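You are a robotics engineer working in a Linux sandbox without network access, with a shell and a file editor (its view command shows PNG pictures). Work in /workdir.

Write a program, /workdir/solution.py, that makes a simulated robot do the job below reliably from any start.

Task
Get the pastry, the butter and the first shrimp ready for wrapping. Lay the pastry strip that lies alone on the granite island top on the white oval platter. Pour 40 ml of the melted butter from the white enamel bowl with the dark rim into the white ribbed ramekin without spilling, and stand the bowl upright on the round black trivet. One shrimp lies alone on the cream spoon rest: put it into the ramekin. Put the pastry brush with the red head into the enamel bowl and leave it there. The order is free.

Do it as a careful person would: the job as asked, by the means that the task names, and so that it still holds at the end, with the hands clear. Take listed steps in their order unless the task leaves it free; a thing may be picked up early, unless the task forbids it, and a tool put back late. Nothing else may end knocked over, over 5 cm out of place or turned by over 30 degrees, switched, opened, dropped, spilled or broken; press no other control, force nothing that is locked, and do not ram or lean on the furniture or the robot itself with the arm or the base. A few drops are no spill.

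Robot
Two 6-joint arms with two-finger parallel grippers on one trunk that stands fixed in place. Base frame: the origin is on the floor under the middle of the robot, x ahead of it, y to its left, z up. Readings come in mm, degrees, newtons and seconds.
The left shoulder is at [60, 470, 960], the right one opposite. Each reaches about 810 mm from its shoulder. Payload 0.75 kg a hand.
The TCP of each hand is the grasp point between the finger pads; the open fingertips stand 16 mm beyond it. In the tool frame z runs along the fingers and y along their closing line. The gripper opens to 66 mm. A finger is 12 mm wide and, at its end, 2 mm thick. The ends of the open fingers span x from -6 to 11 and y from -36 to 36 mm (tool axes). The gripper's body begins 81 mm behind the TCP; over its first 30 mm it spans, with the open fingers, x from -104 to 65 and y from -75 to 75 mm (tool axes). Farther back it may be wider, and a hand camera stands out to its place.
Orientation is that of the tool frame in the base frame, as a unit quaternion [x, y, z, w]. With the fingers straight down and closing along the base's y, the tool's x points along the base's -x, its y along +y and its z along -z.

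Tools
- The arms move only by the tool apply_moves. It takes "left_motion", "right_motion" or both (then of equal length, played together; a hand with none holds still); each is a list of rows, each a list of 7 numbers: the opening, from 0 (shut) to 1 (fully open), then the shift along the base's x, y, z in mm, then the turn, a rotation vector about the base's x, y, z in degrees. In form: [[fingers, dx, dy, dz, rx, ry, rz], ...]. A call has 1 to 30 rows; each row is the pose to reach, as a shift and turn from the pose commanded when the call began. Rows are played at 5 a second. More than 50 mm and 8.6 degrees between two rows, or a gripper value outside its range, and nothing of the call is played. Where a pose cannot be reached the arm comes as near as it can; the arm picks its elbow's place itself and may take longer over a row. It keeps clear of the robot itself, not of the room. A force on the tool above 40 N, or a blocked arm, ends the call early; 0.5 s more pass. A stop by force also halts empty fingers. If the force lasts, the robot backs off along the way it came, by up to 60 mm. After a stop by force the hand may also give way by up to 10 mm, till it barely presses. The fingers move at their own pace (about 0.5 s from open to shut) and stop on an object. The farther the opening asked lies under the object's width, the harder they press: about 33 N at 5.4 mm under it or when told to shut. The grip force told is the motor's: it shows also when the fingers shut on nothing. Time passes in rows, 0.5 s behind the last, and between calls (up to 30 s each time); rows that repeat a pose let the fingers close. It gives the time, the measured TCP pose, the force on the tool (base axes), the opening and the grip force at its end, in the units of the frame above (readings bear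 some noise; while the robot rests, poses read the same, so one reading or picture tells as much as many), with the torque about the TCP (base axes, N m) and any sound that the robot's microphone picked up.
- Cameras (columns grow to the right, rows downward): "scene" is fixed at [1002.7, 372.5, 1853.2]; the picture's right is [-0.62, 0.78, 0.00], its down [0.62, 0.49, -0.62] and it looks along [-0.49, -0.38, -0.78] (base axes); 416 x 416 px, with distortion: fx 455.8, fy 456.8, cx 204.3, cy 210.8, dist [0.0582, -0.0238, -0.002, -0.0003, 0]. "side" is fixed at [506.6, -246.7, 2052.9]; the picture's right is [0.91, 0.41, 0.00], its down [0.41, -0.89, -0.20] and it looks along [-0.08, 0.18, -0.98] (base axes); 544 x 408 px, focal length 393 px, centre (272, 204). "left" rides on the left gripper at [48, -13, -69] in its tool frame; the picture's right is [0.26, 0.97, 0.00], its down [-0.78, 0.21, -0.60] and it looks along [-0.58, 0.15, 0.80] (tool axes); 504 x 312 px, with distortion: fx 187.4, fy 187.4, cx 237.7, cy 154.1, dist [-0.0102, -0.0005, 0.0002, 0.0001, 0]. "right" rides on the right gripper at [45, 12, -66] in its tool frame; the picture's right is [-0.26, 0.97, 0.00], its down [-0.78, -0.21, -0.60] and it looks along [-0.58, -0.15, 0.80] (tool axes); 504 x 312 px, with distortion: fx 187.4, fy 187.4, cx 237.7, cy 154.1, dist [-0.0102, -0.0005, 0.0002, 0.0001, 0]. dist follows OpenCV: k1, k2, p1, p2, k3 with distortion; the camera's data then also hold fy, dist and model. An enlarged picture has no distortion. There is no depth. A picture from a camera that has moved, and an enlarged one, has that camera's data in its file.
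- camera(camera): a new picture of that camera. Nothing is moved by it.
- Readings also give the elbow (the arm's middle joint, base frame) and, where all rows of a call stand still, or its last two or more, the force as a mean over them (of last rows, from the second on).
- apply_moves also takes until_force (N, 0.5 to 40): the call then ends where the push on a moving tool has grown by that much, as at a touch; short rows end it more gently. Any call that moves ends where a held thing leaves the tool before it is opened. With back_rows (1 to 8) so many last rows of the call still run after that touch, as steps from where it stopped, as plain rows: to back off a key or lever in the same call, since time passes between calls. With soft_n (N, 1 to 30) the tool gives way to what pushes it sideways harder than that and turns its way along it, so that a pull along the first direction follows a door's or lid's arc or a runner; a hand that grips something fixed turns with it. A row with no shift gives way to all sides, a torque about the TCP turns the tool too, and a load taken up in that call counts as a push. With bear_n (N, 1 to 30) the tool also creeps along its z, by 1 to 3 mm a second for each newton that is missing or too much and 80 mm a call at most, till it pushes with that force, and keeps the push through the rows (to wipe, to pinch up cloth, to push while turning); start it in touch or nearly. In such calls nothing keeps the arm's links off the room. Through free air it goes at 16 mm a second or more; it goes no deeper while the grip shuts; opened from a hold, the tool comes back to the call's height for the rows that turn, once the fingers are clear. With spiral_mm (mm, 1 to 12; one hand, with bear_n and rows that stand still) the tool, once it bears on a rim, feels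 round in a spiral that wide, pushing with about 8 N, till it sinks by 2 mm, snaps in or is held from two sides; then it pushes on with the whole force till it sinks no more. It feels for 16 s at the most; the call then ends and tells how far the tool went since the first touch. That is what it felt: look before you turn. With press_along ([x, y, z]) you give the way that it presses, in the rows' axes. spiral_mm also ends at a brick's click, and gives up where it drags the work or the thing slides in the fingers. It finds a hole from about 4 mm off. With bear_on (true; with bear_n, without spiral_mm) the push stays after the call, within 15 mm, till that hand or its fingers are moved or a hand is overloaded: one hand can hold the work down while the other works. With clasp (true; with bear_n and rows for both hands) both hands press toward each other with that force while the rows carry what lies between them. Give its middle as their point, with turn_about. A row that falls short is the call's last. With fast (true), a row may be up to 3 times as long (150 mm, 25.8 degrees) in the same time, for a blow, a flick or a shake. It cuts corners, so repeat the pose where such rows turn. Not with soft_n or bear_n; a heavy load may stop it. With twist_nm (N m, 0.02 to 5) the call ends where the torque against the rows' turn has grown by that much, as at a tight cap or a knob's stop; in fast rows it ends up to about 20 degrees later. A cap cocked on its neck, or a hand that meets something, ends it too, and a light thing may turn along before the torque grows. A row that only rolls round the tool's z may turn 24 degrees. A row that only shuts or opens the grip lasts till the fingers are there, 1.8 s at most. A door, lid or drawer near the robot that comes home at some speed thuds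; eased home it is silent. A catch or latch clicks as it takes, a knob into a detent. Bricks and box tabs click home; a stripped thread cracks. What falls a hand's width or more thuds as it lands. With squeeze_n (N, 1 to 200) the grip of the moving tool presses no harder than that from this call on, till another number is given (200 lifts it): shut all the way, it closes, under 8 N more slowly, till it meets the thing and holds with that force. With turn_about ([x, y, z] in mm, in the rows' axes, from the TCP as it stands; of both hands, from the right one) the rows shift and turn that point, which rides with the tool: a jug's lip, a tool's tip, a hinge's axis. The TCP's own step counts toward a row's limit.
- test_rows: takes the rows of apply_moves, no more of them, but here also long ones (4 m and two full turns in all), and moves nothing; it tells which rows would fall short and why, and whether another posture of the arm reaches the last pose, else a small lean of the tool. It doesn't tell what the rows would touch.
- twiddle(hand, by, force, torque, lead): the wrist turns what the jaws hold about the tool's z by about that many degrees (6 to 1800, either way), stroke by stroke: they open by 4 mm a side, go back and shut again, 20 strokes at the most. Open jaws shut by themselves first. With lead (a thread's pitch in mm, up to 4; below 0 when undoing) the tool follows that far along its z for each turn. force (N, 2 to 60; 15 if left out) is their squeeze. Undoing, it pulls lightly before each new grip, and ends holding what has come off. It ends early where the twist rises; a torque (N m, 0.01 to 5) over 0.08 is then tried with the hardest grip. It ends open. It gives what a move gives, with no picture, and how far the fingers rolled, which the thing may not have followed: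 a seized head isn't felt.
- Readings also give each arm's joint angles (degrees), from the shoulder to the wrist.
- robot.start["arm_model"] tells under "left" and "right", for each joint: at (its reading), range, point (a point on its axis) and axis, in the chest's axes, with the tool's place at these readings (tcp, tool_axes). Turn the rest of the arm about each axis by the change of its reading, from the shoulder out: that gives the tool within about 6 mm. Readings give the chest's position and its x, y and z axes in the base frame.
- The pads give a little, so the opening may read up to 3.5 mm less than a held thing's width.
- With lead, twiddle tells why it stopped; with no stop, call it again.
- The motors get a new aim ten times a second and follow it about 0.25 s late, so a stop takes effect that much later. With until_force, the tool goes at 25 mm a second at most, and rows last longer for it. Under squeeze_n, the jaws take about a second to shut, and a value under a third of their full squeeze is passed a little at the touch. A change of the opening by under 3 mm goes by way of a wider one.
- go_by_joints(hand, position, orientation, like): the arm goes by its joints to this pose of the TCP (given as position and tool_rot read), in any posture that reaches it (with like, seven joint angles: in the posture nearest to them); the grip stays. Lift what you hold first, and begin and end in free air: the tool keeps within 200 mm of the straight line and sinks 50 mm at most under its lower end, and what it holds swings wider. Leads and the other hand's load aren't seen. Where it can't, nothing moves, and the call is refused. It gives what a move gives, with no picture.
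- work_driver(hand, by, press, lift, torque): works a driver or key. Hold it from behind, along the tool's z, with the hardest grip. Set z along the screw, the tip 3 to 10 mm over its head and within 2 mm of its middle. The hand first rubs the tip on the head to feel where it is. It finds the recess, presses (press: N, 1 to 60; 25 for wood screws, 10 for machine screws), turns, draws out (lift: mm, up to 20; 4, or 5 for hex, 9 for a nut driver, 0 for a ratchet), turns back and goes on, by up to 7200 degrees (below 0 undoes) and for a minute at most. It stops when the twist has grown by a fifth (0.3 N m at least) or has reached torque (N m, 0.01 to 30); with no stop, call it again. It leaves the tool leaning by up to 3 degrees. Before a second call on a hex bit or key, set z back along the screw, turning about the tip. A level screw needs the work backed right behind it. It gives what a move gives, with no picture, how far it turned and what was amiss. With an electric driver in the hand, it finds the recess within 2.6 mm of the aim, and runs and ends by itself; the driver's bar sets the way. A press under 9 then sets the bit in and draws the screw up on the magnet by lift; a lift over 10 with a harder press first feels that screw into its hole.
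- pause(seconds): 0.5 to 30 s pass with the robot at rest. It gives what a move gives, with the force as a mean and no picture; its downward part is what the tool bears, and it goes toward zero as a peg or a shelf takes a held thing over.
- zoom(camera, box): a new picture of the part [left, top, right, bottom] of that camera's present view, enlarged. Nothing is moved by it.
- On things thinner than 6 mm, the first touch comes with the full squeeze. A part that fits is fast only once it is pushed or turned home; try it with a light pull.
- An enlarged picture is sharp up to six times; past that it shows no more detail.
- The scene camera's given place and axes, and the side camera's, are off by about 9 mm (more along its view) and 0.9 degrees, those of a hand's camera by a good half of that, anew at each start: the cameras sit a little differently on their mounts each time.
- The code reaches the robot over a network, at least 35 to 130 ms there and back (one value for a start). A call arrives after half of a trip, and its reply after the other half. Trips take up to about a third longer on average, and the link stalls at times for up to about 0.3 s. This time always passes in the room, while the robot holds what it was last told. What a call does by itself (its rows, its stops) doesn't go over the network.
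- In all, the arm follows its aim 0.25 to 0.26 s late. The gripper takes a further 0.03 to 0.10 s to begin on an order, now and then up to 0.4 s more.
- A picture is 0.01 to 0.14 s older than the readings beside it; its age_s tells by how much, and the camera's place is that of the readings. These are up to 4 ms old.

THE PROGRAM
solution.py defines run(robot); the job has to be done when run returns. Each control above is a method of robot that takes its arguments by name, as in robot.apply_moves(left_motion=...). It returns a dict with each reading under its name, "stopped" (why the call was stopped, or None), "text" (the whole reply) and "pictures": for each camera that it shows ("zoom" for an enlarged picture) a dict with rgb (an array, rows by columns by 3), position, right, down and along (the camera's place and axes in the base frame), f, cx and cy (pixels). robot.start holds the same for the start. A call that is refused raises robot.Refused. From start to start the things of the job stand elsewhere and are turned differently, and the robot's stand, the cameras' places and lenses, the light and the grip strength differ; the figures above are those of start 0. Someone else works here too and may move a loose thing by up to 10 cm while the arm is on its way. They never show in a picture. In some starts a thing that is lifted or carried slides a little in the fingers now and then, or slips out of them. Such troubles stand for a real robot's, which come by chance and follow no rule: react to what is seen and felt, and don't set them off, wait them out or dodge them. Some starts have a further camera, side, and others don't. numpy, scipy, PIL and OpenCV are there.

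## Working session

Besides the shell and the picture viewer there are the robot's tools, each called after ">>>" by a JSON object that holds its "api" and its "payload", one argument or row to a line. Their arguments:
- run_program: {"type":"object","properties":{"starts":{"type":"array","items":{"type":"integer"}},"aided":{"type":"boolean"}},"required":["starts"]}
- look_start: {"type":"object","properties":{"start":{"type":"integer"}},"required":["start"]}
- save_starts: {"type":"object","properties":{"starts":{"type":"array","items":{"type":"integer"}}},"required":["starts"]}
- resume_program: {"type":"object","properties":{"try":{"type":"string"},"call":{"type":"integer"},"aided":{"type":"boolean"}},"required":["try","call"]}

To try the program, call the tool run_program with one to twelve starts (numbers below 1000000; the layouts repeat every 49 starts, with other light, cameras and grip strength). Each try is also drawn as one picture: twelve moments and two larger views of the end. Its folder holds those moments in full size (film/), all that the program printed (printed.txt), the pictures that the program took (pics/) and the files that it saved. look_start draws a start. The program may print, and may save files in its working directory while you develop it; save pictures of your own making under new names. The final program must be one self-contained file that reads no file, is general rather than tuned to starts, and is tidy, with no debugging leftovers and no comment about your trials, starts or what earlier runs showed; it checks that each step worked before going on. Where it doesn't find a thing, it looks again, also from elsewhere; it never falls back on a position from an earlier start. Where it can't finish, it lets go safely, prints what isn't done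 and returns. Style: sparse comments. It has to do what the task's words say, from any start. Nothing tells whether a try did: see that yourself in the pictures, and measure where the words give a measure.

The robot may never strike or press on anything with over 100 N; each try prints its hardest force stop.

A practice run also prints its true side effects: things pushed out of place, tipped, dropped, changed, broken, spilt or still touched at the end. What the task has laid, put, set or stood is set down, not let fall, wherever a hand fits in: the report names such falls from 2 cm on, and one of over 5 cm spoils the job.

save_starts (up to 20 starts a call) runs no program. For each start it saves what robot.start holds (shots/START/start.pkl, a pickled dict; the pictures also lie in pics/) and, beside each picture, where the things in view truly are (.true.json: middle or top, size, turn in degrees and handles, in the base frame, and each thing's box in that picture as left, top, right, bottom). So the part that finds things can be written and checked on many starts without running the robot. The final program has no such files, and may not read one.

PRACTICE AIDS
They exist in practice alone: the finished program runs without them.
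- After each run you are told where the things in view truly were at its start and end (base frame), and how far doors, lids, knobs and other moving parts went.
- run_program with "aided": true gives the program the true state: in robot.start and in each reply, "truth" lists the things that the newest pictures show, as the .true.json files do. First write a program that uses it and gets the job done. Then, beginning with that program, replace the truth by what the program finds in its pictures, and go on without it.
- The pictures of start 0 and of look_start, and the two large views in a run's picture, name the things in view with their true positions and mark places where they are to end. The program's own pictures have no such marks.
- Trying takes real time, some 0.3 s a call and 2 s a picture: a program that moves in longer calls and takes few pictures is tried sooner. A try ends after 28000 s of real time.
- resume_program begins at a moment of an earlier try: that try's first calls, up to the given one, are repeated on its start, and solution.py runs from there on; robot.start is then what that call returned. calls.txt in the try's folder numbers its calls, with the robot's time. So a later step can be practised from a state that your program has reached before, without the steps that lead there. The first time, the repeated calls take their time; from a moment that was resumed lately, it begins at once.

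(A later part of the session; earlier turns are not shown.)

View /tmp/b.png

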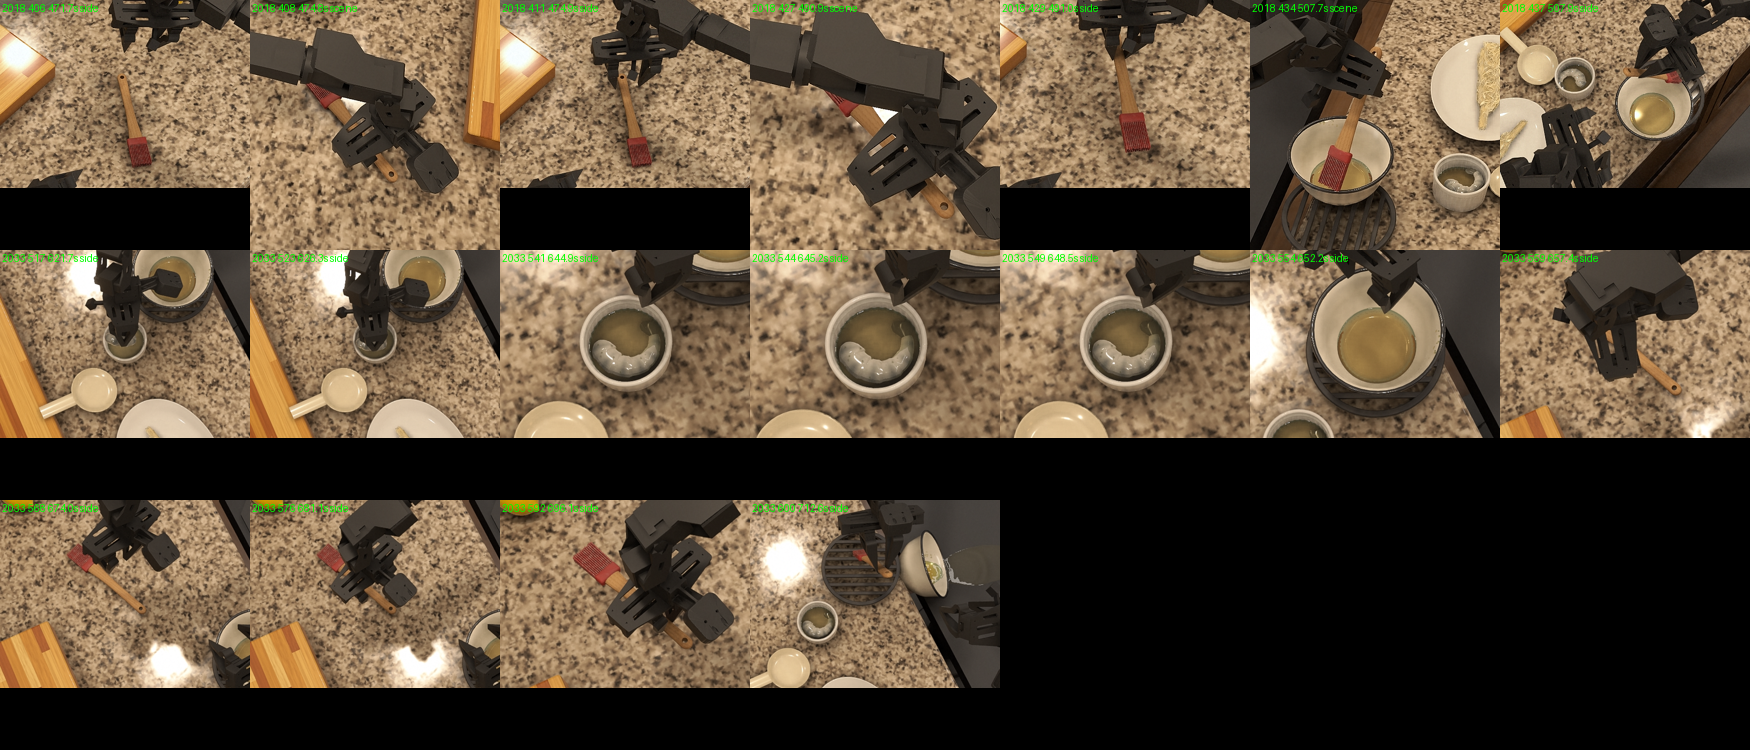

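View /tmp/a.png

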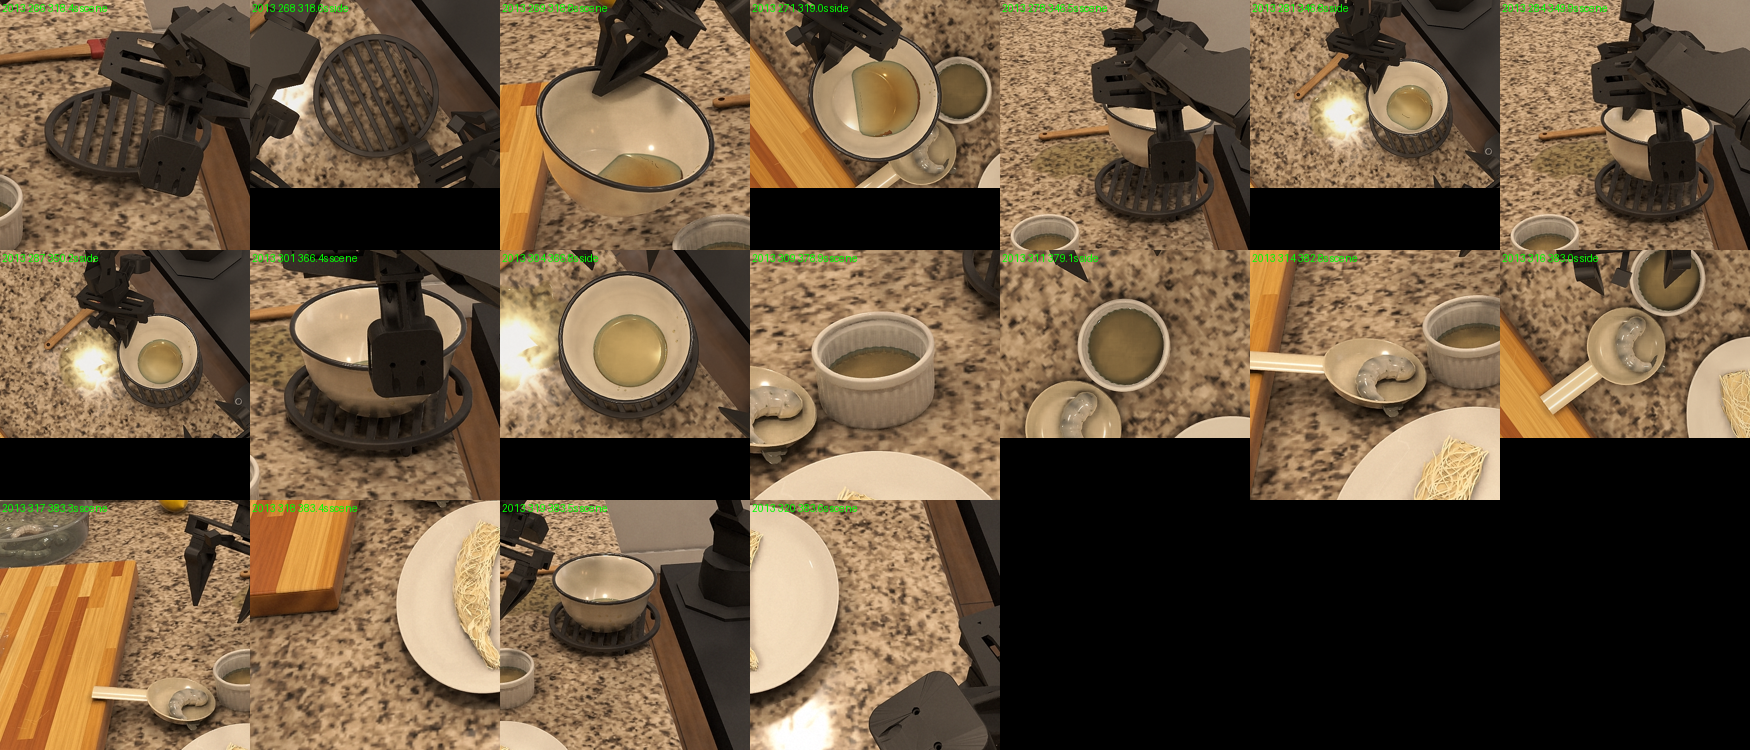

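```bash
cd /workdir; wc -l src/*.py; cat src/f_rig.py
```

```text
   89 src/a_head.py
   52 src/b_kin.py
  132 src/c_room.py
  234 src/d_view.py
  276 src/e_sight.py
  347 src/f_rig.py
  316 src/g_plan.py
  194 src/h_scene.py
  323 src/i_job.py
 1963 total


# ---------------------------------------------------------------- motion

FULL_OPENING = 66.0
PARK = np.array([-20.0, -15, 90, 0, 100, 0])
STATIONS = np.array([[2, 1, 77, 0, 102, 0], [-1, 4, 85, 24, 83, -2], [20, 17, 60, 0, 87, 110], [21, 25, 56, 0, 54, 150],
                     [16, 17, 66, -26, 81, 60], [24, -5, 90, 0, 90, -70], [36, 20, 54, 0, 96, -20]], float)
CARRY_HEIGHT = TOP + 61  # of a carried thing's lowest point
SLACK = np.array([0.09, 0.13, 0.13, 0.25, 0.2, 0.3])  # a joint does not turn back for less
STRETCHED = 50.0  # with the elbow straighter than this, the joints' friction can read as a blow
TOUCH = 0.4  # the shoulder trails its aim by more only when the hand rests on something

# least and most: the opening with the thing held; stages: openings to close to in turn, till the fingers press
Grip = collections.namedtuple("Grip", "opening squeeze least most stages", defaults=[(0,)])
GRIPS = {"strip": Grip(60, 200, -1, 14, (3, 1.3, 0)), "bowl": Grip(44, 200, 1.5, 10), "ramekin": Grip(30, 200, 1.2, 10),
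         "shrimp": Grip(30, 5, 3, 26), "brush": Grip(44, 200, 8, 26)}


class Rig:
    """The robot with its two arms and its cameras."""

    def __init__(self, robot):
        self.robot, self.reply = robot, robot.start
        self.places = {}  # the poses of the things that stand on the top
        self.lost = {}  # where things have left the hand
        self.first = {name: View(picture, name) for name, picture in robot.start["pictures"].items()}
        self.fixed = [name for name in self.first if name not in HANDS]
        self.calibration = Calibration(self.fixed)
        self.arms = {hand: Arm(self, hand) for hand in HANDS}

    @property
    def safe(self):
        """The height above which empty hands travel."""
        return max([TOP + 125] + [carry(T, SHAPES[name].skin)[:, 2].max() + 30 for name, T in self.places.items()])

    def call(self, control, **arguments):
        try:
            return getattr(self.robot, control)(**arguments)
        except self.robot.Refused as refusal:
            raise Failed(str(refusal)) from None

    def order(self, control, goals, **arguments):
        """A call that takes time and brings arms to new aims; gives why it was stopped, if it was."""
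        self.reply = self.call(control, **arguments)
        for arm, q in goals.items():
            arm.aim, arm.commanded = q, forward(arm.hand, q)
        for arm in self.arms.values() if self.reply["stopped"] else ():
            arm.aim, arm.commanded = arm.q, arm.told
        return self.reply["stopped"]

    def act(self, control, goals, **arguments):
        """Gives False if the call was cut short for a load that is still held, or by a stretched arm's friction."""
        stop = self.order(control, goals, **arguments) or ""
        friction = "force on the tool" in stop and any(hand in stop and self.arms[hand].q[2] < STRETCHED for hand in HANDS)
        if stop:
            self.resume()
        for arm in self.arms.values():
            if arm.load and arm.width < GRIPS[arm.load].least:
                name, arm.load = arm.load, None
                self.lost[name] = arm.tool
                raise Failed(f"the {name} has slipped")
        if stop and not friction and "held thing" not in stop:
            raise Failed(stop)
        return not stop

    def resume(self):
        """Gives the arms known aims again, at the places where they stand."""
        for _ in range(5):
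            if not any(arm.resume() for arm in self.arms.values()):
                break

    def wait(self, seconds):
        self.act("pause", {}, seconds=seconds)

    def play(self, aims, **options):
        """Plays one row for each set of commanded joint angles; gives whether all were played."""
        count = max(len(q) for q in aims.values())
        for first in range(0, count, 30):
            index = np.arange(first, min(first + 30, count))
            rows = {arm: q[np.minimum(index, len(q) - 1)] for arm, q in aims.items()}
            if not self.act("apply_moves", {arm: q[-1] for arm, q in rows.items()},
                            **{arm.hand + "_motion": arm.motion(q) for arm, q in rows.items()}, **options):
                return False
        return True

    def sweep(self, stations):
        """Pictures of the hands' cameras from poses that both arms take as mirror images."""
        shots = []
        for q in stations:
            goals = {arm: q * MIRROR[hand] for hand, arm in self.arms.items()}
            self.play({arm: np.r_[arm.between(arm.aim, goal), [goal]] for arm, goal in goals.items()})
            shots += [self.snap(hand) for hand in HANDS]
        return shots

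    def placed(self, view):
        """Gives a view its true pose and marks what the arms hide in it."""
        view.q = self.arms[view.name].q if view.name in HANDS else None
        view.T, view.hidden = self.calibration.camera_pose(view), np.zeros_like(view.hidden)
        for arm in self.arms.values():
            view.hide(arm.hand, arm.tool, arm.width)
        return view

    def loads(self):
        return {arm.load: arm.tool @ arm.held for arm in self.arms.values() if arm.load in SHAPES}

    def snap(self, name, box=None):
        if box is None:
            return self.placed(View(self.call("camera", camera=name)["pictures"][name], name))
        return self.placed(View(self.call("zoom", camera=name, box=[int(v) for v in box])["pictures"]["zoom"], name))

    def look(self, name, point, radius):
        """An enlarged picture of the surroundings of a point, if that camera sees some of them."""
        view = copy.copy(self.first[name])
        if name in HANDS:
            view.told = self.arms[name].told @ self.arms[name].mount
        u, size = self.placed(view).project(point), view.pixel_size(point)
        around = point + np.array([ring(share * radius, 0, 12) for share in (0.3, 0.7)])
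        if size * view.f[0] < 60 or view.sample(around)[1].mean() < 0.2:
            return None
        half = max(radius / size, 20)
        return self.snap(name, [*np.maximum(u - half, 0), *np.minimum(u + half, view.size)])

    def views(self, point, radius):
        return [view for view in (self.look(name, point, radius) for name in self.first) if view]

    def tiles(self, name):
        """Enlarged pictures of a fixed camera that together cover the arms' part of the top."""
        view = self.first[name]
        u = view.project(Grid((250, -660), (781, 521), 20).at(TOP).reshape(-1, 3))
        u = u[((u > 0) & (u < view.size)).all(1)]
        zoom = np.clip(view.pixel_size(MIDDLE) / 1.3, 1, 6)
        counts = np.ceil(np.ptp(u, axis=0) / view.size * zoom).astype(int)
        size = np.ptp(u, axis=0) / counts
        corners = [u.min(0) + size * cell for cell in np.ndindex(*counts)]
        return [self.snap(name, [*np.maximum(low - 2, 0), *np.minimum(low + size + 2, view.size)])
                for low in corners if ((u >= low) & (u <= low + size)).all(1).sum() >= 15]


class Arm:
    """One arm. Its soft joints trail their aim, by an amount that depends on the way they turn."""

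    def __init__(self, rig, hand):
        self.rig, self.hand = rig, hand
        self.opening, self.squeeze = 1.0, 200
        self.load, self.held = None, None  # the name of what it holds, and its pose in the tool frame
        self.aim, self.commanded = self.q, self.told
        self.mount = np.linalg.inv(self.told) @ rig.first[hand].told
        self.way, self.bias = np.zeros(6, int), np.zeros((2, 6))

    @property
    def other(self):
        return self.rig.arms[HANDS[self.hand == "left"]]

    @property
    def q(self):
        return np.delete(self.rig.reply[self.hand + "_joint angles"], 2) * MIRROR[self.hand]

    @property
    def told(self):
        reply = self.rig.reply
        return pose(reply[self.hand + "_position"], Rotation.from_quat(reply[self.hand + "_tool_rot"]).as_matrix())

    @property
    def tool(self):
        return self.rig.calibration.correction(self.hand, self.q) @ self.told

    @property
    def width(self):
        return self.rig.reply[self.hand + "_gripper_width"]

    def joints(self, T):
        return inverse(self.hand, T) - self.rig.calibration.zero[self.hand]

    def poses(self, q):
        return forward(self.hand, q + self.rig.calibration.zero[self.hand])

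    def lag(self, q):
        """Aim less reading, for joints that turn down (first row) and up (second row)."""
        reach = np.hypot(*(skeleton(self.hand, q)[1] - SHOULDER[self.hand])[:2])
        return self.bias + [[-0.15, 0.3 - 0.0061 * reach, -0.9, -0.3, -0.45, -0.3], [0.15, -0.55, 0.1, 0.3, 0.1, 0.3]]

    def motion(self, aims):
        T, T0 = forward(self.hand, aims), self.commanded
        return np.c_[np.full(len(T), self.opening), T[:, :3, 3] - T0[:3, 3],
                     turn_between(T0[:3, :3], T[:, :3, :3])].tolist()

    def jump(self, q):
        """Goes by the joints; gives why it was stopped, if it was."""
        T = forward(self.hand, q)
        return self.rig.order("go_by_joints", {self: q}, hand=self.hand, position=T[:3, 3].tolist(),
                              orientation=Rotation.from_matrix(T[:3, :3]).as_quat().tolist(),
                              like=np.insert(q * MIRROR[self.hand], 2, 0).tolist())

    def resume(self):
        self.way = np.zeros(6, int)
        with contextlib.suppress(Failed):
            return self.jump(self.q + self.lag(self.q)[0])

    def between(self, q0, q1, step=45.0):
        """Rows along the straight line in joint space, none longer than step."""
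        for count in itertools.count(1):
            q = np.linspace(q0, q1, count + 1)
            T = forward(self.hand, q)
            if (np.linalg.norm(np.diff(T[:, :3, 3], axis=0), axis=1).max() < step and
                    np.linalg.norm(turn_between(T[:-1, :3, :3], T[1:, :3, :3]), axis=1).max() < min(8.2, step / 3)):
                return q[1:]

    def in_turn(self, path):
        """Where a stretched arm's shoulder and elbow would turn against each other, the lifting one goes first."""
        line = np.r_[[self.q], path]
        opposed = (np.diff(line[:, 1]) * np.diff(line[:, 2]) < 0) & (np.minimum(line[:-1, 2], line[1:, 2]) < STRETCHED)
        if not opposed.any():
            return path
        first, last = np.flatnonzero(opposed)[[0, -1]] + [0, 1]
        corners = line[[first, last]]
        R = forward(self.hand, corners)[:, :3, :3]
        corners[:, 1:3] = line[first:last + 1, 1:3].min(0)
        corners = inverse(self.hand, pose(skeleton(self.hand, corners)[1] + WRIST * R[..., 2], R))
        stops = [line[first], *np.clip(corners, JOINT_LOW, JOINT_HIGH), line[last]]
        legs = [self.between(a, b, 12 if self.load else 30) for a, b in zip(stops, stops[1:])]
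        return np.concatenate([path[:first], *legs, path[last:]])

    def aims(self, path, hold):
        """The aims that make the readings follow a path of joint angles."""
        at, aims = self.q, [self.aim]
        for q in self.in_turn(np.array(path)):
            moves = abs(q - at) > np.where((q > at) == self.way, 0.06, SLACK)
            way = np.where(moves, q > at, self.way).astype(int)
            if q[2] < STRETCHED and moves[1:3].any():
                way[1:3], moves[1:3] = way[1 + (abs(q - at) * moves)[1:3].argmax()], True
                q[1:3] = (np.maximum if way[1] else np.minimum)(q, at)[1:3]
            lag = self.lag(q)[way, range(6)]
            if (way != self.way)[:3].any() and abs(q - at).max() < 4:
                aims.extend(self.between(aims[-1], np.where(moves, at + lag, aims[-1])))
            aims.extend(self.between(aims[-1], np.where(moves, q + lag, aims[-1])))
            at, self.way = np.where(moves, q, at), way
        return np.array(aims[1:] + aims[-1:] * hold)

    def send(self, aims):
        aims, way = np.array(aims), self.way
        for _ in range(20):
            if self.rig.play({self: aims}, squeeze_n=self.squeeze):
                return
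            reached = abs(aims - self.aim).max(1).argmin()
            aims, self.way = np.r_[self.between(self.aim, aims[reached], 12), aims[reached:]], way
        raise Failed("the move is cut short again and again")

    def follow(self, path, hold=2):
        """Plays a path of joint angles and learns from the lag at its end."""
        aims = self.aims(path, hold)
        moved = abs(aims - self.aim).max(0) > 0
        self.send(aims)
        error = self.aim - self.q - self.lag(self.q)[self.way, range(6)]
        if abs(error).max() > 4.5:
            self.rig.resume()
            raise Failed("the arm has not followed its aim")
        self.bias[self.way, range(6)] += 0.7 * np.clip(error, -1.5, 1.5) * moved

    def settle(self, T, tolerance=1.3):
        for _ in range(3):
            if gap(self.tool, T) > tolerance:
                self.follow([self.joints(T)], hold=1)

    def trace(self, poses):
        """Follows tool poses, taking readings every few rows; short legs keep a stretched arm's ramekin low."""
        self.make_way(poses)
        path = self.joints(poses)
        rows = 2 if self.load == "ramekin" and path[:, 2].min() < STRETCHED else 10
        for part in np.array_split(path, -(-len(path) // rows)):
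            self.follow(part)

    def glide(self, T, step=8.0):
        """A straight move of the tool."""
        angle = np.linalg.norm(turn_between(self.tool[:3, :3], T[:3, :3]))
        count = int(max(np.linalg.norm(T[:3, 3] - self.tool[:3, 3]), 3 * angle) / step) + 1
        self.trace(blend(self.tool, T, np.arange(1, count + 1) / count))

    def move(self, q, step=35.0):
        self.follow(self.between(self.q, q, step))

    def lift(self, height, step=12.0):
        self.make_way(self.poses(raised(self.hand, self.q, np.array([height]))))
        self.move(raised(self.hand, self.q, height), step)

    def lower(self, z):
        """Lets the shoulder down till the TCP is at height z or the hand meets something; gives the height reached."""
        self.follow([raised(self.hand, self.q, -4.0)], hold=1)
        while self.tool[2, 3] > z + 0.8 and self.aim[1] - self.q[1] < TOUCH:
            step = np.clip((self.tool[2, 3] - z) / 3, 2, 5)
            self.send([raised(self.hand, self.aim, -step)] * 2)
        if self.aim[1] - self.q[1] >= TOUCH:
            at_ease = self.aim.copy()
            at_ease[1] = self.q[1] + self.lag(self.q)[:, 1].mean()
            self.send(self.between(self.aim, at_ease))
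        return self.tool[2, 3]

    def burden(self):
        """Points of the load, in the tool frame."""
        return carry(self.held, SHAPES[self.load].skin) if self.load in SHAPES else np.zeros((1, 3))

    def lowest(self, q):
        """The height of the lowest part of the hand or its load."""
        balls = np.r_[BODY[self.hand], [(0, y, 16, 10) for y in (-33, 33)], np.pad(self.burden(), ((0, 0), (0, 1)))]
        height = (carry(self.poses(q), balls[:, :3])[..., 2] - balls[:, 3]).min(-1)
        return height - STRIP_SAG * (self.load == "strip")

    def route(self, goal):
        """A path to above the joint angles goal; a load is kept as low as the things on the way allow."""
        line = np.r_[[self.q], self.between(self.q, goal, 12 if self.load else 35)]
        for floor in np.arange(CARRY_HEIGHT, self.rig.safe + 12, 10) if self.load else [self.rig.safe]:
            path = raised(self.hand, line, np.maximum(floor - self.lowest(line), 0))
            T = self.poses(path)
            if (spare(self.hand, T, self.width, self.rig.places).min() > 17 and
                    clearance(carry(T, self.burden()), self.rig.places).min() > 24):
                break
        return np.r_[self.between(self.q, path[0], 8 if self.load else 20), path[1:]]

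    def travel(self, goal):
        """Goes to above the joint angles goal."""
        self.make_way(self.poses(np.r_[self.route(goal), [goal]]))
        self.follow(self.route(goal))

    def make_way(self, poses):
        """Withdraws whichever hand is free if these poses come near the other arm."""
        if self.other.gap_to(poses).min() < 25:
            (self if self.other.load else self.other).park()

    def park(self):
        self.follow(self.route(PARK * MIRROR[self.hand]))

    def hull(self, T):
        return np.concatenate([arm_balls(self.hand, T)[0][:, ::2], T[:, None, :3, 3], carry(T, self.burden()[::5])], 1)

    def gap_to(self, T, own=None):
        """The distance of the other arm, at each of the tool poses T, from this one (or from its poses own)."""
        mine = self.hull(self.tool[None] if own is None else own)
        return cKDTree(mine.reshape(-1, 3)).query(self.other.hull(T))[0].min(1) - 75

    def set_fingers(self, width, squeeze=200):
        self.opening, self.squeeze = width / FULL_OPENING, squeeze
        self.send([self.aim] * 3)


def gap(T0, T1):
    """How far two poses lie apart; a degree counts as 1.5 mm."""
    return np.hypot(np.linalg.norm(T0[:3, 3] - T1[:3, 3]), 1.5 * np.linalg.norm(turn_between(T0[:3, :3], T1[:3, :3])))
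```

```bash
cd /workdir; cat src/i_job.py
```

```text
# ---------------------------------------------------------------- the job

BUTTER, ML_PER_DEGREE = 40.0, 5.5
LATE_TILT = 53.0  # by this tilt of the bowl some butter should have arrived


class Job:
    def __init__(self, robot):
        self.rig = Rig(robot)
        self.scene, self.places = Scene(self.rig), self.rig.places
        self.volume = 0.0  # of the butter in the ramekin, as last measured
        self.tilt = 0.0  # the farthest that the bowl has been tipped
        self.home = None  # where the ramekin stood before it was moved aside
        self.taken_at = {}
        self.upset = False  # whether something has failed since the last look round

    # taking and putting

    def approach(self, arm, T):
        """Brings the hand to just over the pose T while the other hand's camera watches."""
        q, point = arm.joints(T), T[:3, 3]
        poses = arm.poses(raised(arm.hand, q, np.array([0.0, 70, 140])))
        self.scene.point_camera(plan_viewpoint(arm.other, point, self.places, [300, 380, 460], 55, None, poses))
        arm.travel(q)
        self.scene.confirm(point)
        arm.move(raised(arm.hand, q, 25), 12)
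        arm.settle(above(arm.hand, T, 25))
        self.scene.confirm(point)

    def descend(self, arm, T, beyond):
        """Goes down to the pose T and feels on for as much as beyond."""
        self.approach(arm, T)
        if arm.lower(T[2, 3] - beyond) > T[2, 3] + 10:
            raise Failed("something is in the hand's way")

    def take(self, name, plan, beyond=0.0):
        arm, grip = self.rig.arms[best([plan], f"take the {name}").hand], GRIPS[name]
        arm.set_fingers(grip.opening)
        self.descend(arm, plan.pose, beyond)
        for width in grip.stages:
            arm.set_fingers(width, grip.squeeze)
            if self.rig.reply[arm.hand + "_grasp_force"] > 1.5:
                break
        if not grip.least < arm.width < grip.most:
            raise Failed(f"the fingers missed the {name}")
        arm.load, arm.held, self.taken_at[name] = name, np.linalg.inv(arm.tool) @ plan.place, arm.tool
        self.places.pop(name, None)
        return arm

    def release(self, arm, width):
        if arm.load in SHAPES:
            self.places[arm.load] = arm.tool @ arm.held
        arm.load = None
        arm.set_fingers(width)
        arm.lift(45)

    def put(self, arm, plan, width, beyond):
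        self.descend(arm, best([plan], f"put the {arm.load} down").pose, beyond)
        self.release(arm, width)

    def regard(self, arm):
        """Finds out how the load now sits in the fingers; one that has slid far is set back where it came from."""
        name, outline = arm.load, OUTLINES[arm.load]
        views = self.rig.views(carry(arm.tool @ arm.held, outline.points).mean(0), outline.radius + 30)
        others = [view for view in views if view.name != arm.hand]
        T = outline.refine(others, arm.tool, SLIPS[name], (12, 8, 5, 3, 2), arm.held)
        support, seen = outline.support(views, T)
        if seen > 0.5 and support > 0.55 * seen:
            arm.held = np.linalg.inv(arm.tool) @ T
        elif seen > 0.5 and support < 0.38 * seen:
            arm.move(raised(arm.hand, arm.joints(self.taken_at[name]), 50), 8)
            arm.lower(TOP)
            self.release(arm, GRIPS[name].opening)
            del self.places[name]
            raise Failed(f"the {name} has slid in the fingers")

    # the pastry

    def pastry_laid(self):
        if self.scene.holder("strip"):
            return False
        points, platter = self.scene.inspect_strip(), self.scene.inspect("platter")
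        local = carry(np.linalg.inv(platter), points)
        inside = np.hypot(local[:, 0], local[:, 1] / PLATTER_OVAL) < PLATTER_LENGTH - 3
        return inside.mean() > 0.97 and self.scene.strip_stays(self.rig.views(points.mean(0), 150))

    def take_strip(self):
        plan = plan_strip_grasp(self.scene.strip, self.places)
        arm = self.take("strip", plan, HOVER + 7)
        self.scene.strip, arm.held = None, np.linalg.inv(plan.pose) @ plan.place
        arm.lift(STRIP_SAG + 40)
        return arm

    def lay_pastry(self):
        self.scene.require("platter")
        arm = self.scene.holder("strip") or self.take_strip()
        plan = best([plan_drape(arm.hand, arm.held, self.places)], "lay the pastry")
        arm.travel(arm.joints(plan.place[0]))
        self.scene.confirm(self.places["platter"][:3, 3])
        for T in plan.place:
            arm.glide(T)
        arm.lower(plan.pose[2, 3])
        self.release_strip(arm)

    def release_strip(self, arm):
        low = raised(arm.hand, arm.q, 10)
        self.release(arm, 40)
        for _ in range(3):
            arm.set_fingers(FULL_OPENING)
            if not self.scene.strip_clings(arm):
                break
            arm.move(low, 8)
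            arm.set_fingers(0)  # one finger wipes the pastry off the other
            self.release(arm, 40)

    # the butter

    def butter_poured(self):
        return self.volume > BUTTER - 3

    def take_bowl(self):
        self.make_room(room_for_pouring, "trivet", "ramekin", "bowl")
        arm = self.take("bowl", plan_bowl_grasp(self.places))
        arm.lift(CARRY_HEIGHT - TOP, 5)
        return arm

    def measure(self, viewer):
        ramekin = self.places["ramekin"]
        view = self.rig.look(viewer.hand, ramekin[:3, 3] + 25 * UP, 66)
        if not view or not self.scene.stays("ramekin", [view], 12):
            raise Failed("the ramekin has moved")
        ramekin = OUTLINES["ramekin"].refine([view.apart_from(self.rig.loads())], ramekin, [4, 4, 0, 0, 0, 0], (8, 5, 3, 2))
        self.volume = butter_volume(view, ramekin)

    def pour_butter(self):
        arm = self.scene.holder("bowl") or self.take_bowl()
        ramekin = self.scene.inspect("ramekin")
        self.regard(arm)
        score, yaw, way = plan_pour(arm.hand, arm.held, self.places)
        if not np.isfinite(score):
            raise Failed("there is no room or reach to pour")

        def tipped(tilt):
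            return pouring(ramekin, yaw, way, np.array(tilt, float)) @ np.linalg.inv(arm.held)

        arm.travel(arm.joints(tipped(25)))
        azimuth = np.sign(way) * np.clip(abs(way) - 25, 105, 130)
        self.scene.point_camera(best([plan_viewpoint(arm.other, ramekin[:3, 3] + 25 * UP, self.places, [210, 250], 42,
                                                     azimuth, tipped([25, 45, 62]))], "watch the butter"))
        self.regard(arm)
        arm.glide(tipped(30), 5)
        self.regard(arm)
        self.tilt = max(self.tilt - 5, 32)
        try:
            self.measure(arm.other)
            while not self.butter_poured():
                self.tilt += np.clip((BUTTER - self.volume - 8) / ML_PER_DEGREE / 3, 0.4, 2)
                if self.tilt > 95:
                    raise Failed("the bowl is empty")
                if self.tilt > LATE_TILT and not self.volume:
                    self.regard(arm)
                arm.glide(tipped(self.tilt), 4)
                self.rig.wait(0.7)
                self.measure(arm.other)
                if self.volume > BUTTER - 4:
                    arm.follow([arm.joints(tipped(self.tilt - 8))])
                    self.rig.wait(1.5)
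                    self.measure(arm.other)
        finally:
            if arm.load:
                arm.glide(tipped(25), 6)

    def bowl_stands(self):
        if self.scene.holder("bowl"):
            return False
        bowl = self.scene.inspect("bowl")
        return "trivet" in self.places and np.linalg.norm(bowl[:2, 3] - self.places["trivet"][:2, 3]) < 30

    def stand_bowl(self):
        arm = self.scene.holder("bowl") or self.take_bowl()
        self.scene.inspect("trivet")
        self.regard(arm)
        plan = plan_bowl_stand(arm.hand, arm.held, bearing((arm.tool @ arm.held)[:3, 0]), self.places)
        self.put(arm, plan, GRIPS["bowl"].opening, 8)
        self.places["bowl"] = plan.place

    # the shrimp

    def shrimp_in(self):
        if "shrimp" not in self.taken_at or self.scene.holder("shrimp"):
            return False
        self.places.pop("shrimp", None)
        ramekin, views = self.scene.look_into("ramekin")
        return any(shows_shrimp(view, ramekin) for view in views if view.name in HANDS)

    def move_ramekin(self, target):
        start = self.places["ramekin"]
        arm = self.take("ramekin", plan_ramekin_move(target, self.places))
        there = shifted(arm.tool, target - start[:3, 3])
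        try:
            arm.lift(RAMEKIN_LIFT, 4)
            arm.glide(above(arm.hand, there, RAMEKIN_LIFT), 6)
        finally:
            if arm.load:
                arm.lower(there[2, 3] - 6)
                self.release(arm, GRIPS["ramekin"].opening)
                self.places["ramekin"] = pose([*self.places["ramekin"][:2, 3], TOP])

    def make_room(self, choose, *names):
        """Finds the things, and moves the ramekin if another place is chosen for it."""
        for name in names:
            self.scene.inspect(name)
        here, target = self.places["ramekin"][:3, 3], choose(self.places)
        if (target != here).any():
            self.home = here if self.home is None else self.home
            self.move_ramekin(target)
            for name in names:
                self.scene.inspect(name)

    def take_shrimp(self):
        self.make_room(room_for_shrimp, "ramekin", "rest", "shrimp")
        return self.take("shrimp", plan_shrimp_grasp(shrimp_grasps(self.places), self.places))

    def put_shrimp(self):
        self.scene.require("ramekin")
        arm = self.scene.holder("shrimp") or self.take_shrimp()
        self.put(arm, plan_shrimp_put(arm.hand, arm.held, self.places), 24, 12)

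    def ramekin_back(self):
        return self.home is None or np.linalg.norm(self.scene.inspect("ramekin")[:3, 3] - self.home) < RAMEKIN_PLAY

    def return_ramekin(self):
        self.move_ramekin(self.home)

    # the brush

    def brush_in(self):
        if "brush" not in self.taken_at or self.scene.holder("brush"):
            return False
        bowl, views = self.scene.look_into("bowl")
        return any(shows_brush(view, bowl) for view in views)

    def take_brush(self):
        for name in ("bowl", "brush"):
            self.scene.inspect(name)
        arm = self.take("brush", plan_brush_grasp(self.places), HOVER + 7)
        arm.lift(CARRY_HEIGHT - TOP)
        return arm

    def put_brush(self):
        self.scene.require("bowl")
        arm = self.scene.holder("brush") or self.take_brush()
        self.regard(arm)
        self.put(arm, plan_brush_put(arm.hand, arm.held, self.places), 34, 0)
        self.scene.stowed.add("brush")

    # trying again and giving up

    def recover(self):
        for arm in self.rig.arms.values():
            if not arm.load and arm.opening < 0.1:
                arm.set_fingers(30)
            arm.follow(arm.route(arm.q))
        for arm in self.rig.arms.values():
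            if not arm.load:
                arm.park()
                arm.jump(PARK * MIRROR[arm.hand])
        self.scene.update(set(self.places))
        self.upset = False

    def complete(self, done, act):
        """Tries a step till it is seen to be done; gives what went wrong if it never is."""
        trouble = "it does not stay in place"
        for tries_left in range(6, -1, -1):
            try:
                if self.upset:
                    self.recover()
                if done():
                    return None
                if tries_left:
                    act()
            except (Failed, ValueError) as failure:  # a fit to a useless picture can raise ValueError
                trouble, self.upset = str(failure), True
        return trouble

    def let_go(self, *kept):
        """Sets down what the hands hold, if possible where it came from."""
        for arm in self.rig.arms.values():
            if arm.load and arm.load not in kept:
                back, width = self.taken_at[arm.load], GRIPS[arm.load].opening
                for action in (lambda: arm.travel(arm.joints(back)), lambda: arm.lower(TOP),
                               lambda: self.release(arm, width)):
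                    with contextlib.suppress(Failed):
                        action()

    def run(self):
        steps = {"lay the pastry on the platter": (self.pastry_laid, self.lay_pastry),
                 "pour the butter": (self.butter_poured, self.pour_butter),
                 "stand the bowl on the trivet": (self.bowl_stands, self.stand_bowl),
                 "put the shrimp into the ramekin": (self.shrimp_in, self.put_shrimp),
                 "stand the ramekin back": (self.ramekin_back, self.return_ramekin),
                 "put the brush into the bowl": (self.brush_in, self.put_brush)}
        for _ in range(3):
            with contextlib.suppress(Failed):
                self.scene.survey()
                break
        else:
            print("Not done: the whole job (the top cannot be surveyed).")
            return
        for step, (done, act) in steps.items():
            trouble = self.complete(done, act)
            if trouble:
                print(f"Not done: {step} ({trouble}).")
                self.let_go(*["bowl"] * (act == self.pour_butter))
        for arm in 2 * list(self.rig.arms.values()):
            with contextlib.suppress(Failed):
                arm.park()


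def run(robot):
    Job(robot).run()
```

```bash
cd /workdir; cat src/h_scene.py; cat dev/dry.py
```

```text
# ---------------------------------------------------------------- keeping track of the things

THINGS = ("bowl", "ramekin", "rest", "platter", "trivet", "brush", "shrimp")
TALLER = {"trivet": THINGS[:4], "brush": THINGS[:5], "shrimp": THINGS[:2]}  # what may hide a flat thing
SURE = {"trivet": 0.45, "rest": 0.55, "shrimp": 0.55}  # the least support that is believed, where it is not 0.6
REGION = pose(MIDDLE), (320, 540)


class Scene:
    """Finds the things and checks that they stay where they were found."""

    def __init__(self, rig):
        self.rig, self.places = rig, rig.places
        self.strip = None  # the points that the pastry covers while it lies on the top
        self.stone = {}  # the granite's tints in each camera
        self.stowed = set()  # the things that lie in a vessel

    def survey(self):
        rig = self.rig
        for arm in rig.arms.values():
            arm.jump(PARK * MIRROR[arm.hand])
        fixed, shots = {name: rig.tiles(name) for name in rig.fixed}, []
        for shift in (0, -8, 4):
            shots += rig.sweep(STATIONS + [shift, 0, 0, 0, 0, 2 * shift])
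            if min(rig.calibration.fit(fixed, shots).values()) >= 5:
                break
        else:
            raise Failed("the cameras cannot be calibrated")
        granite = Grid((380, -600), (640, 560), 6).at(TOP)
        for name in rig.first:
            views = fixed.get(name) or [shot for shot in shots if shot.name == name]
            self.stone[name] = np.nanmedian(tint_map(views, granite), (0, 1))
        rig.sweep([PARK])
        for name in rig.fixed:
            board = find_board(rig.snap(name), self.stone[name])
            if board is not None:
                self.places["board"] = board
        self.update(THINGS, shots)

    def overview(self):
        return [tile for name in self.rig.fixed for tile in self.rig.tiles(name)] + [self.rig.snap(h) for h in HANDS]

    def roam(self):
        spots = Grid((400, -450), (601, 451), 200).at(TOP).reshape(-1, 3)
        return [view for spot in spots for view in self.look_at(spot, 260, 300)]

    def look_at(self, point, radius, distance=220):
        """Pictures of a point from every camera, after the best placed free hand has gone near it."""
        plans = []
        for arm in self.rig.arms.values():
            if not arm.load:
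                others = None if arm.other.load else arm.other.poses(PARK * MIRROR[arm.other.hand])[None]
                plans.append(plan_viewpoint(arm, point, self.places, distance * np.array([1, 1.3, 1.7]), 72, None, others))
        self.point_camera(best(plans))
        return self.rig.views(point, radius)

    def point_camera(self, plan):
        if plan.pose is not None:
            arm = self.rig.arms[plan.hand]
            arm.travel(arm.joints(plan.pose))
            arm.opening = 1.0
            arm.move(arm.joints(plan.pose), 25)

    def prepared(self, name, views):
        views = [view.apart_from({**only(self.places, *TALLER.get(name, ())), **self.rig.loads()}) for view in views]
        if name == "shrimp" and "rest" in self.places:
            return [without_glare(view, self.places["rest"]) for view in views]
        return views

    def grounds(self, name):
        """The planes on which a thing may lie, each with how far it extends."""
        places = self.places
        trivet = [(places["trivet"] @ pose([0, 0, TRIVET_HEIGHT]), (80, 80))] if "trivet" in places else []
        if name != "shrimp":
            return [REGION] + (trivet if name in ("bowl", "brush") else [])
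        if "rest" not in places:
            return []
        near = pose([*self.rig.lost.get(name, places["rest"])[:2, 3], TOP])
        level = [(near, (130, 130)), *trivet]
        level += [(places["platter"] @ pose([0, 0, PLATTER_FLOOR]), (110, 75))] if "platter" in places else []
        planes = [(places["rest"] @ DISH_SEAT @ pose([0, 0, -3.5]), (20, 20))]
        planes += [(T @ pose(7 * UP), reach) for T, reach in level]
        return [(T @ pose(np.zeros(3), spin(0, flip)), reach) for T, reach in planes for flip in (0, 180)]

    def search(self, name, views):
        """Poses at which the thing may be, with their support, the likeliest first."""
        views, found = self.prepared(name, views), []
        for plane, reach in self.grounds(name):
            found += OUTLINES[name].find(views, plane, reach)
            if max(support for _, support, _ in found) > 0.72:
                break
        return sorted(((T, support) for T, support, _ in found if support > 0.3), key=lambda found: -found[1])

    def stays(self, name, views, play=5):
        """False if the pictures show that the thing is not where it was."""
        views, place, outline = self.prepared(name, views), self.places[name], OUTLINES[name]
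        support, seen = outline.support(views, place)
        if name in self.stowed or seen < 0.35 or support > 0.42 * seen:
            return True
        T = outline.refine(views, place)
        return outline.support(views, T)[0] > 0.33 * seen and outline.shift(place, T) < play

    def update(self, expected, more_views=()):
        """Looks over the top and searches for whatever is not where it was."""
        views = self.overview() + list(more_views)
        names = [name for name in THINGS[:-1] if not self.holder(name)]
        self.places.pop("shrimp", None)
        for name in names:
            if not (name in self.places and self.stays(name, views)):
                self.places.pop(name, None)
                for T, support in self.search(name, views)[:1]:
                    if support > 0.8 * SURE.get(name, 0.6):
                        self.places[name] = T
        for name in names:
            if name in expected and name not in self.places:
                with contextlib.suppress(Failed):
                    self.inspect(name)

    def holder(self, name):
        return next((arm for arm in self.rig.arms.values() if arm.load == name), None)

    def guesses(self, name):
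        if name in self.places:
            yield self.places[name]
        for look in (self.overview, self.roam):
            yield from (T for T, _ in self.search(name, look())[:3])

    def inspect(self, name):
        """Finds a thing's exact pose from close by."""
        outline = OUTLINES[name]
        self.stowed.discard(name)
        for guess in self.guesses(name):
            views = self.prepared(name, self.look_at(guess[:3, 3] + 15 * UP, outline.radius + 35))
            T, support, seen = outline.find(views, guess, (16, 16))[0]
            if seen > 0.5 and support > SURE.get(name, 0.6) * seen:
                self.places[name] = T
                return T
        self.places.pop(name, None)
        raise Failed(f"the {name} cannot be found")

    def require(self, name):
        if name not in self.places:
            self.inspect(name)

    def look_into(self, name):
        """A vessel's pose and pictures of it from above."""
        vessel = self.inspect(name)
        return vessel, self.rig.views(vessel[:3, 3] + 30 * UP, OUTLINES[name].radius + 25)

    def pastry(self, views, points):
        others = only(self.places, "bowl", "ramekin", "rest", "brush", "board")
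        return pastry_in([view.apart_from(others) for view in views], points, self.stone)

    def strip_in(self, views, plane, reach):
        """The points of the largest patch of pastry, if it is large enough to be the strip."""
        points = Grid(plane[:2, 3] - reach, plane[:2, 3] + reach, 2.0).at(TOP)
        points[..., 2] = ground(points, self.places) + 4
        patch = largest_patch(self.pastry(views, points)[0], 6)
        return points[patch] if 4 * patch.sum() > 2000 else None

    def inspect_strip(self):
        for look in (list, self.overview, self.roam):
            rough = self.strip if look is list else self.strip_in(look(), *REGION)
            if rough is not None:
                self.strip = self.strip_in(self.look_at(rough.mean(0), 170, 260), pose(rough.mean(0)), 170)
                if self.strip is not None:
                    return self.strip
        raise Failed("the pastry cannot be found")

    def strip_stays(self, views):
        """False if the pictures do not agree that the pastry lies where it was found."""
        points = Grid(self.strip.min(0), self.strip.max(0) + 1, 2.0).at(self.strip[:, 2].mean())
        rows, columns = np.round((self.strip - self.strip.min(0))[:, :2] / 2).astype(int).T
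        pastry, shown = np.sum([self.pastry([view], points) for view in views], 0)[:, rows, columns].mean(1)
        return shown < 0.3 or pastry > 0.55 * shown

    def strip_clings(self, arm):
        """Whether a hand's camera shows pastry right beside one of its fingertips."""
        view, beside = self.rig.snap(arm.hand), Grid((-8, arm.width / 2 - 9), (18, arm.width / 2 - 2), 1.0).at(15)
        sides = (pastry_in([view], carry(arm.tool, beside * [1, side, 1]), self.stone) for side in (-1, 1))
        return any(pastry.sum() > 0.3 * shown.sum() for pastry, shown in sides)

    def confirm(self, point):
        """Raises Failed if something near a point has been moved."""
        views = self.rig.views(point, 190)
        for name in THINGS:
            if name in self.places and np.linalg.norm(self.places[name][:2, 3] - point[:2]) < 110 + OUTLINES[name].radius:
                if not self.stays(name, views):
                    raise Failed(f"the {name} has moved")
        if self.strip is not None and np.linalg.norm(self.strip - point, axis=1).min() < 40:
            if not self.strip_stays(views):
                raise Failed("the pastry has moved")
# kinematic dry run with perception stubbed by the truth
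import sys,os,pickle,glob
sys.path.insert(0,'/workdir')
G=globals()
for _f in sorted(glob.glob('/workdir/src/[a-z]_*.py')): exec(compile(open(_f).read(),_f,'exec'))
from tools_tab import truth
exec(open('/workdir/dev/truthworld.py').read())
def told(rd,h): return pose(rd[h+'_position'],Rotation.from_quat(rd[h+'_tool_rot']).as_matrix())
class Fake:
    class Refused(Exception): pass
    def __init__(s,n):
        s.start=pickle.load(open(f'/workdir/shots/{n}/start.pkl','rb'))
        s.T={h:told(s.start,h) for h in HANDS}; s.t=0; s.w={h:66. for h in HANDS}; s.calls=0
    def rep(s,**k):
        r=dict(s.start); r.update(t=s.t,stopped=None,text='',**k); s.calls+=1
        for h in HANDS:
            q=inverse(h,s.T[h]); q=q-np.array([0,-1.4,-.4,0,-.17,0]); T=forward(h,q)
            r[h+'_position']=T[:3,3]; r[h+'_tool_rot']=Rotation.from_matrix(T[:3,:3]).as_quat(); r[h+'_joint angles']=np.insert(q*MIRROR[h],2,0); r[h+'_gripper_width']=s.w[h]
        return r
    def go_by_joints(s,hand,position,orientation,like): s.T[hand]=pose(position,Rotation.from_quat(orientation).as_matrix()); s.t+=2; return s.rep()
    def apply_moves(s,**k):
        for h in HANDS:
            if h+'_motion' in k:
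                m=np.array(k[h+'_motion']); assert 1<=len(m)<=30
                a=np.r_[np.zeros((1,7)),m]; assert np.linalg.norm(np.diff(a[:,1:4],axis=0),axis=1).max()<50
                Rr=turn(a[:,4:]); assert np.linalg.norm(turn_between(Rr[:-1],Rr[1:]),axis=1).max()<8.6
                Ts=pose(s.T[h][:3,3]+m[:,1:4],turn(m[:,4:])@s.T[h][:3,:3]); q=inverse(h,Ts); arm=JOB.rig.arms[h]
                if joint_room(q).min()<0: say('LIMIT',h,q[joint_room(q).argmin()])
                if len(q)>1 and abs(np.diff(q,axis=0)).max()>20: say('JUMP',h,abs(np.diff(q,axis=0)).max(0))
                if arm.load=='bowl':
                    tl=np.degrees(np.arccos((Ts@arm.held)[:,2,2])).max()
                    if tl>30 and len(m)>8: say('TILT',tl)
                g=arm.other.gap_to(Ts).min()
                if g<10: say('GAP',h,g)
                s.T[h]=Ts[-1]; s.w[h]=max(m[-1,0]*66,9); n=len(m)
        s.t+=n*.2+.6; return s.rep()
    def pause(s,seconds): s.t+=seconds; return s.rep()
    def camera(s,camera): return s.rep()
    def zoom(s,camera,box): return s.rep(pictures={'zoom':s.start['pictures'][camera]})
N=int(sys.argv[1]); TR=truth(N); P=truth_places(TR)
Calibration.fit=lambda *a:{'l':7}
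def _upd(s,e,v=()): s.places.update({k:v for k,v in P.items() if k!='shrimp' and k not in s.places and not s.holder(k)})
Scene.update=_upd
def _insp(s,n):
    T=s.places.setdefault(n,P[n]); s.look_at(T[:3,3],100); LOG['found']=[(T,1.,1.)]; return T
Scene.inspect=_insp
def _strip_i(s):
    k=np.array(TR['kataifi pastry strip']['centre'],float); T=pose([*k[:2],TOP+4],spin(2,-9.5))
    if 'strip' in JOB.taken_at: T=P['platter']
    s.strip=carry(T,Grid((-106,-19),(106,19),2).at(0).reshape(-1,3)); return s.strip
Scene.inspect_strip=_strip_i
Scene.confirm=lambda s,p:None; Scene.strip_stays=lambda *a:True; Scene.strip_clings=lambda *a:False
def _reg(s,a): LOG['sup']=0
Job.regard=_reg
def _m(s,v):
    a=v.other; s.volume=max(s.volume,5.5*(np.degrees(np.arccos((a.tool@a.held)[2,2]))-45.5))
Job.measure=_m
shows_shrimp=shows_brush=lambda *a:True
_ji=Job.__init__
def ji(s,r): G['JOB']=s; _ji(s,r)
Job.__init__=ji
exec(open('/workdir/dev/log.py').read().replace('_strip(','_strp('))
os.chdir('/tmp'); f=Fake(N); run(f); print(f.t,f.calls)
```

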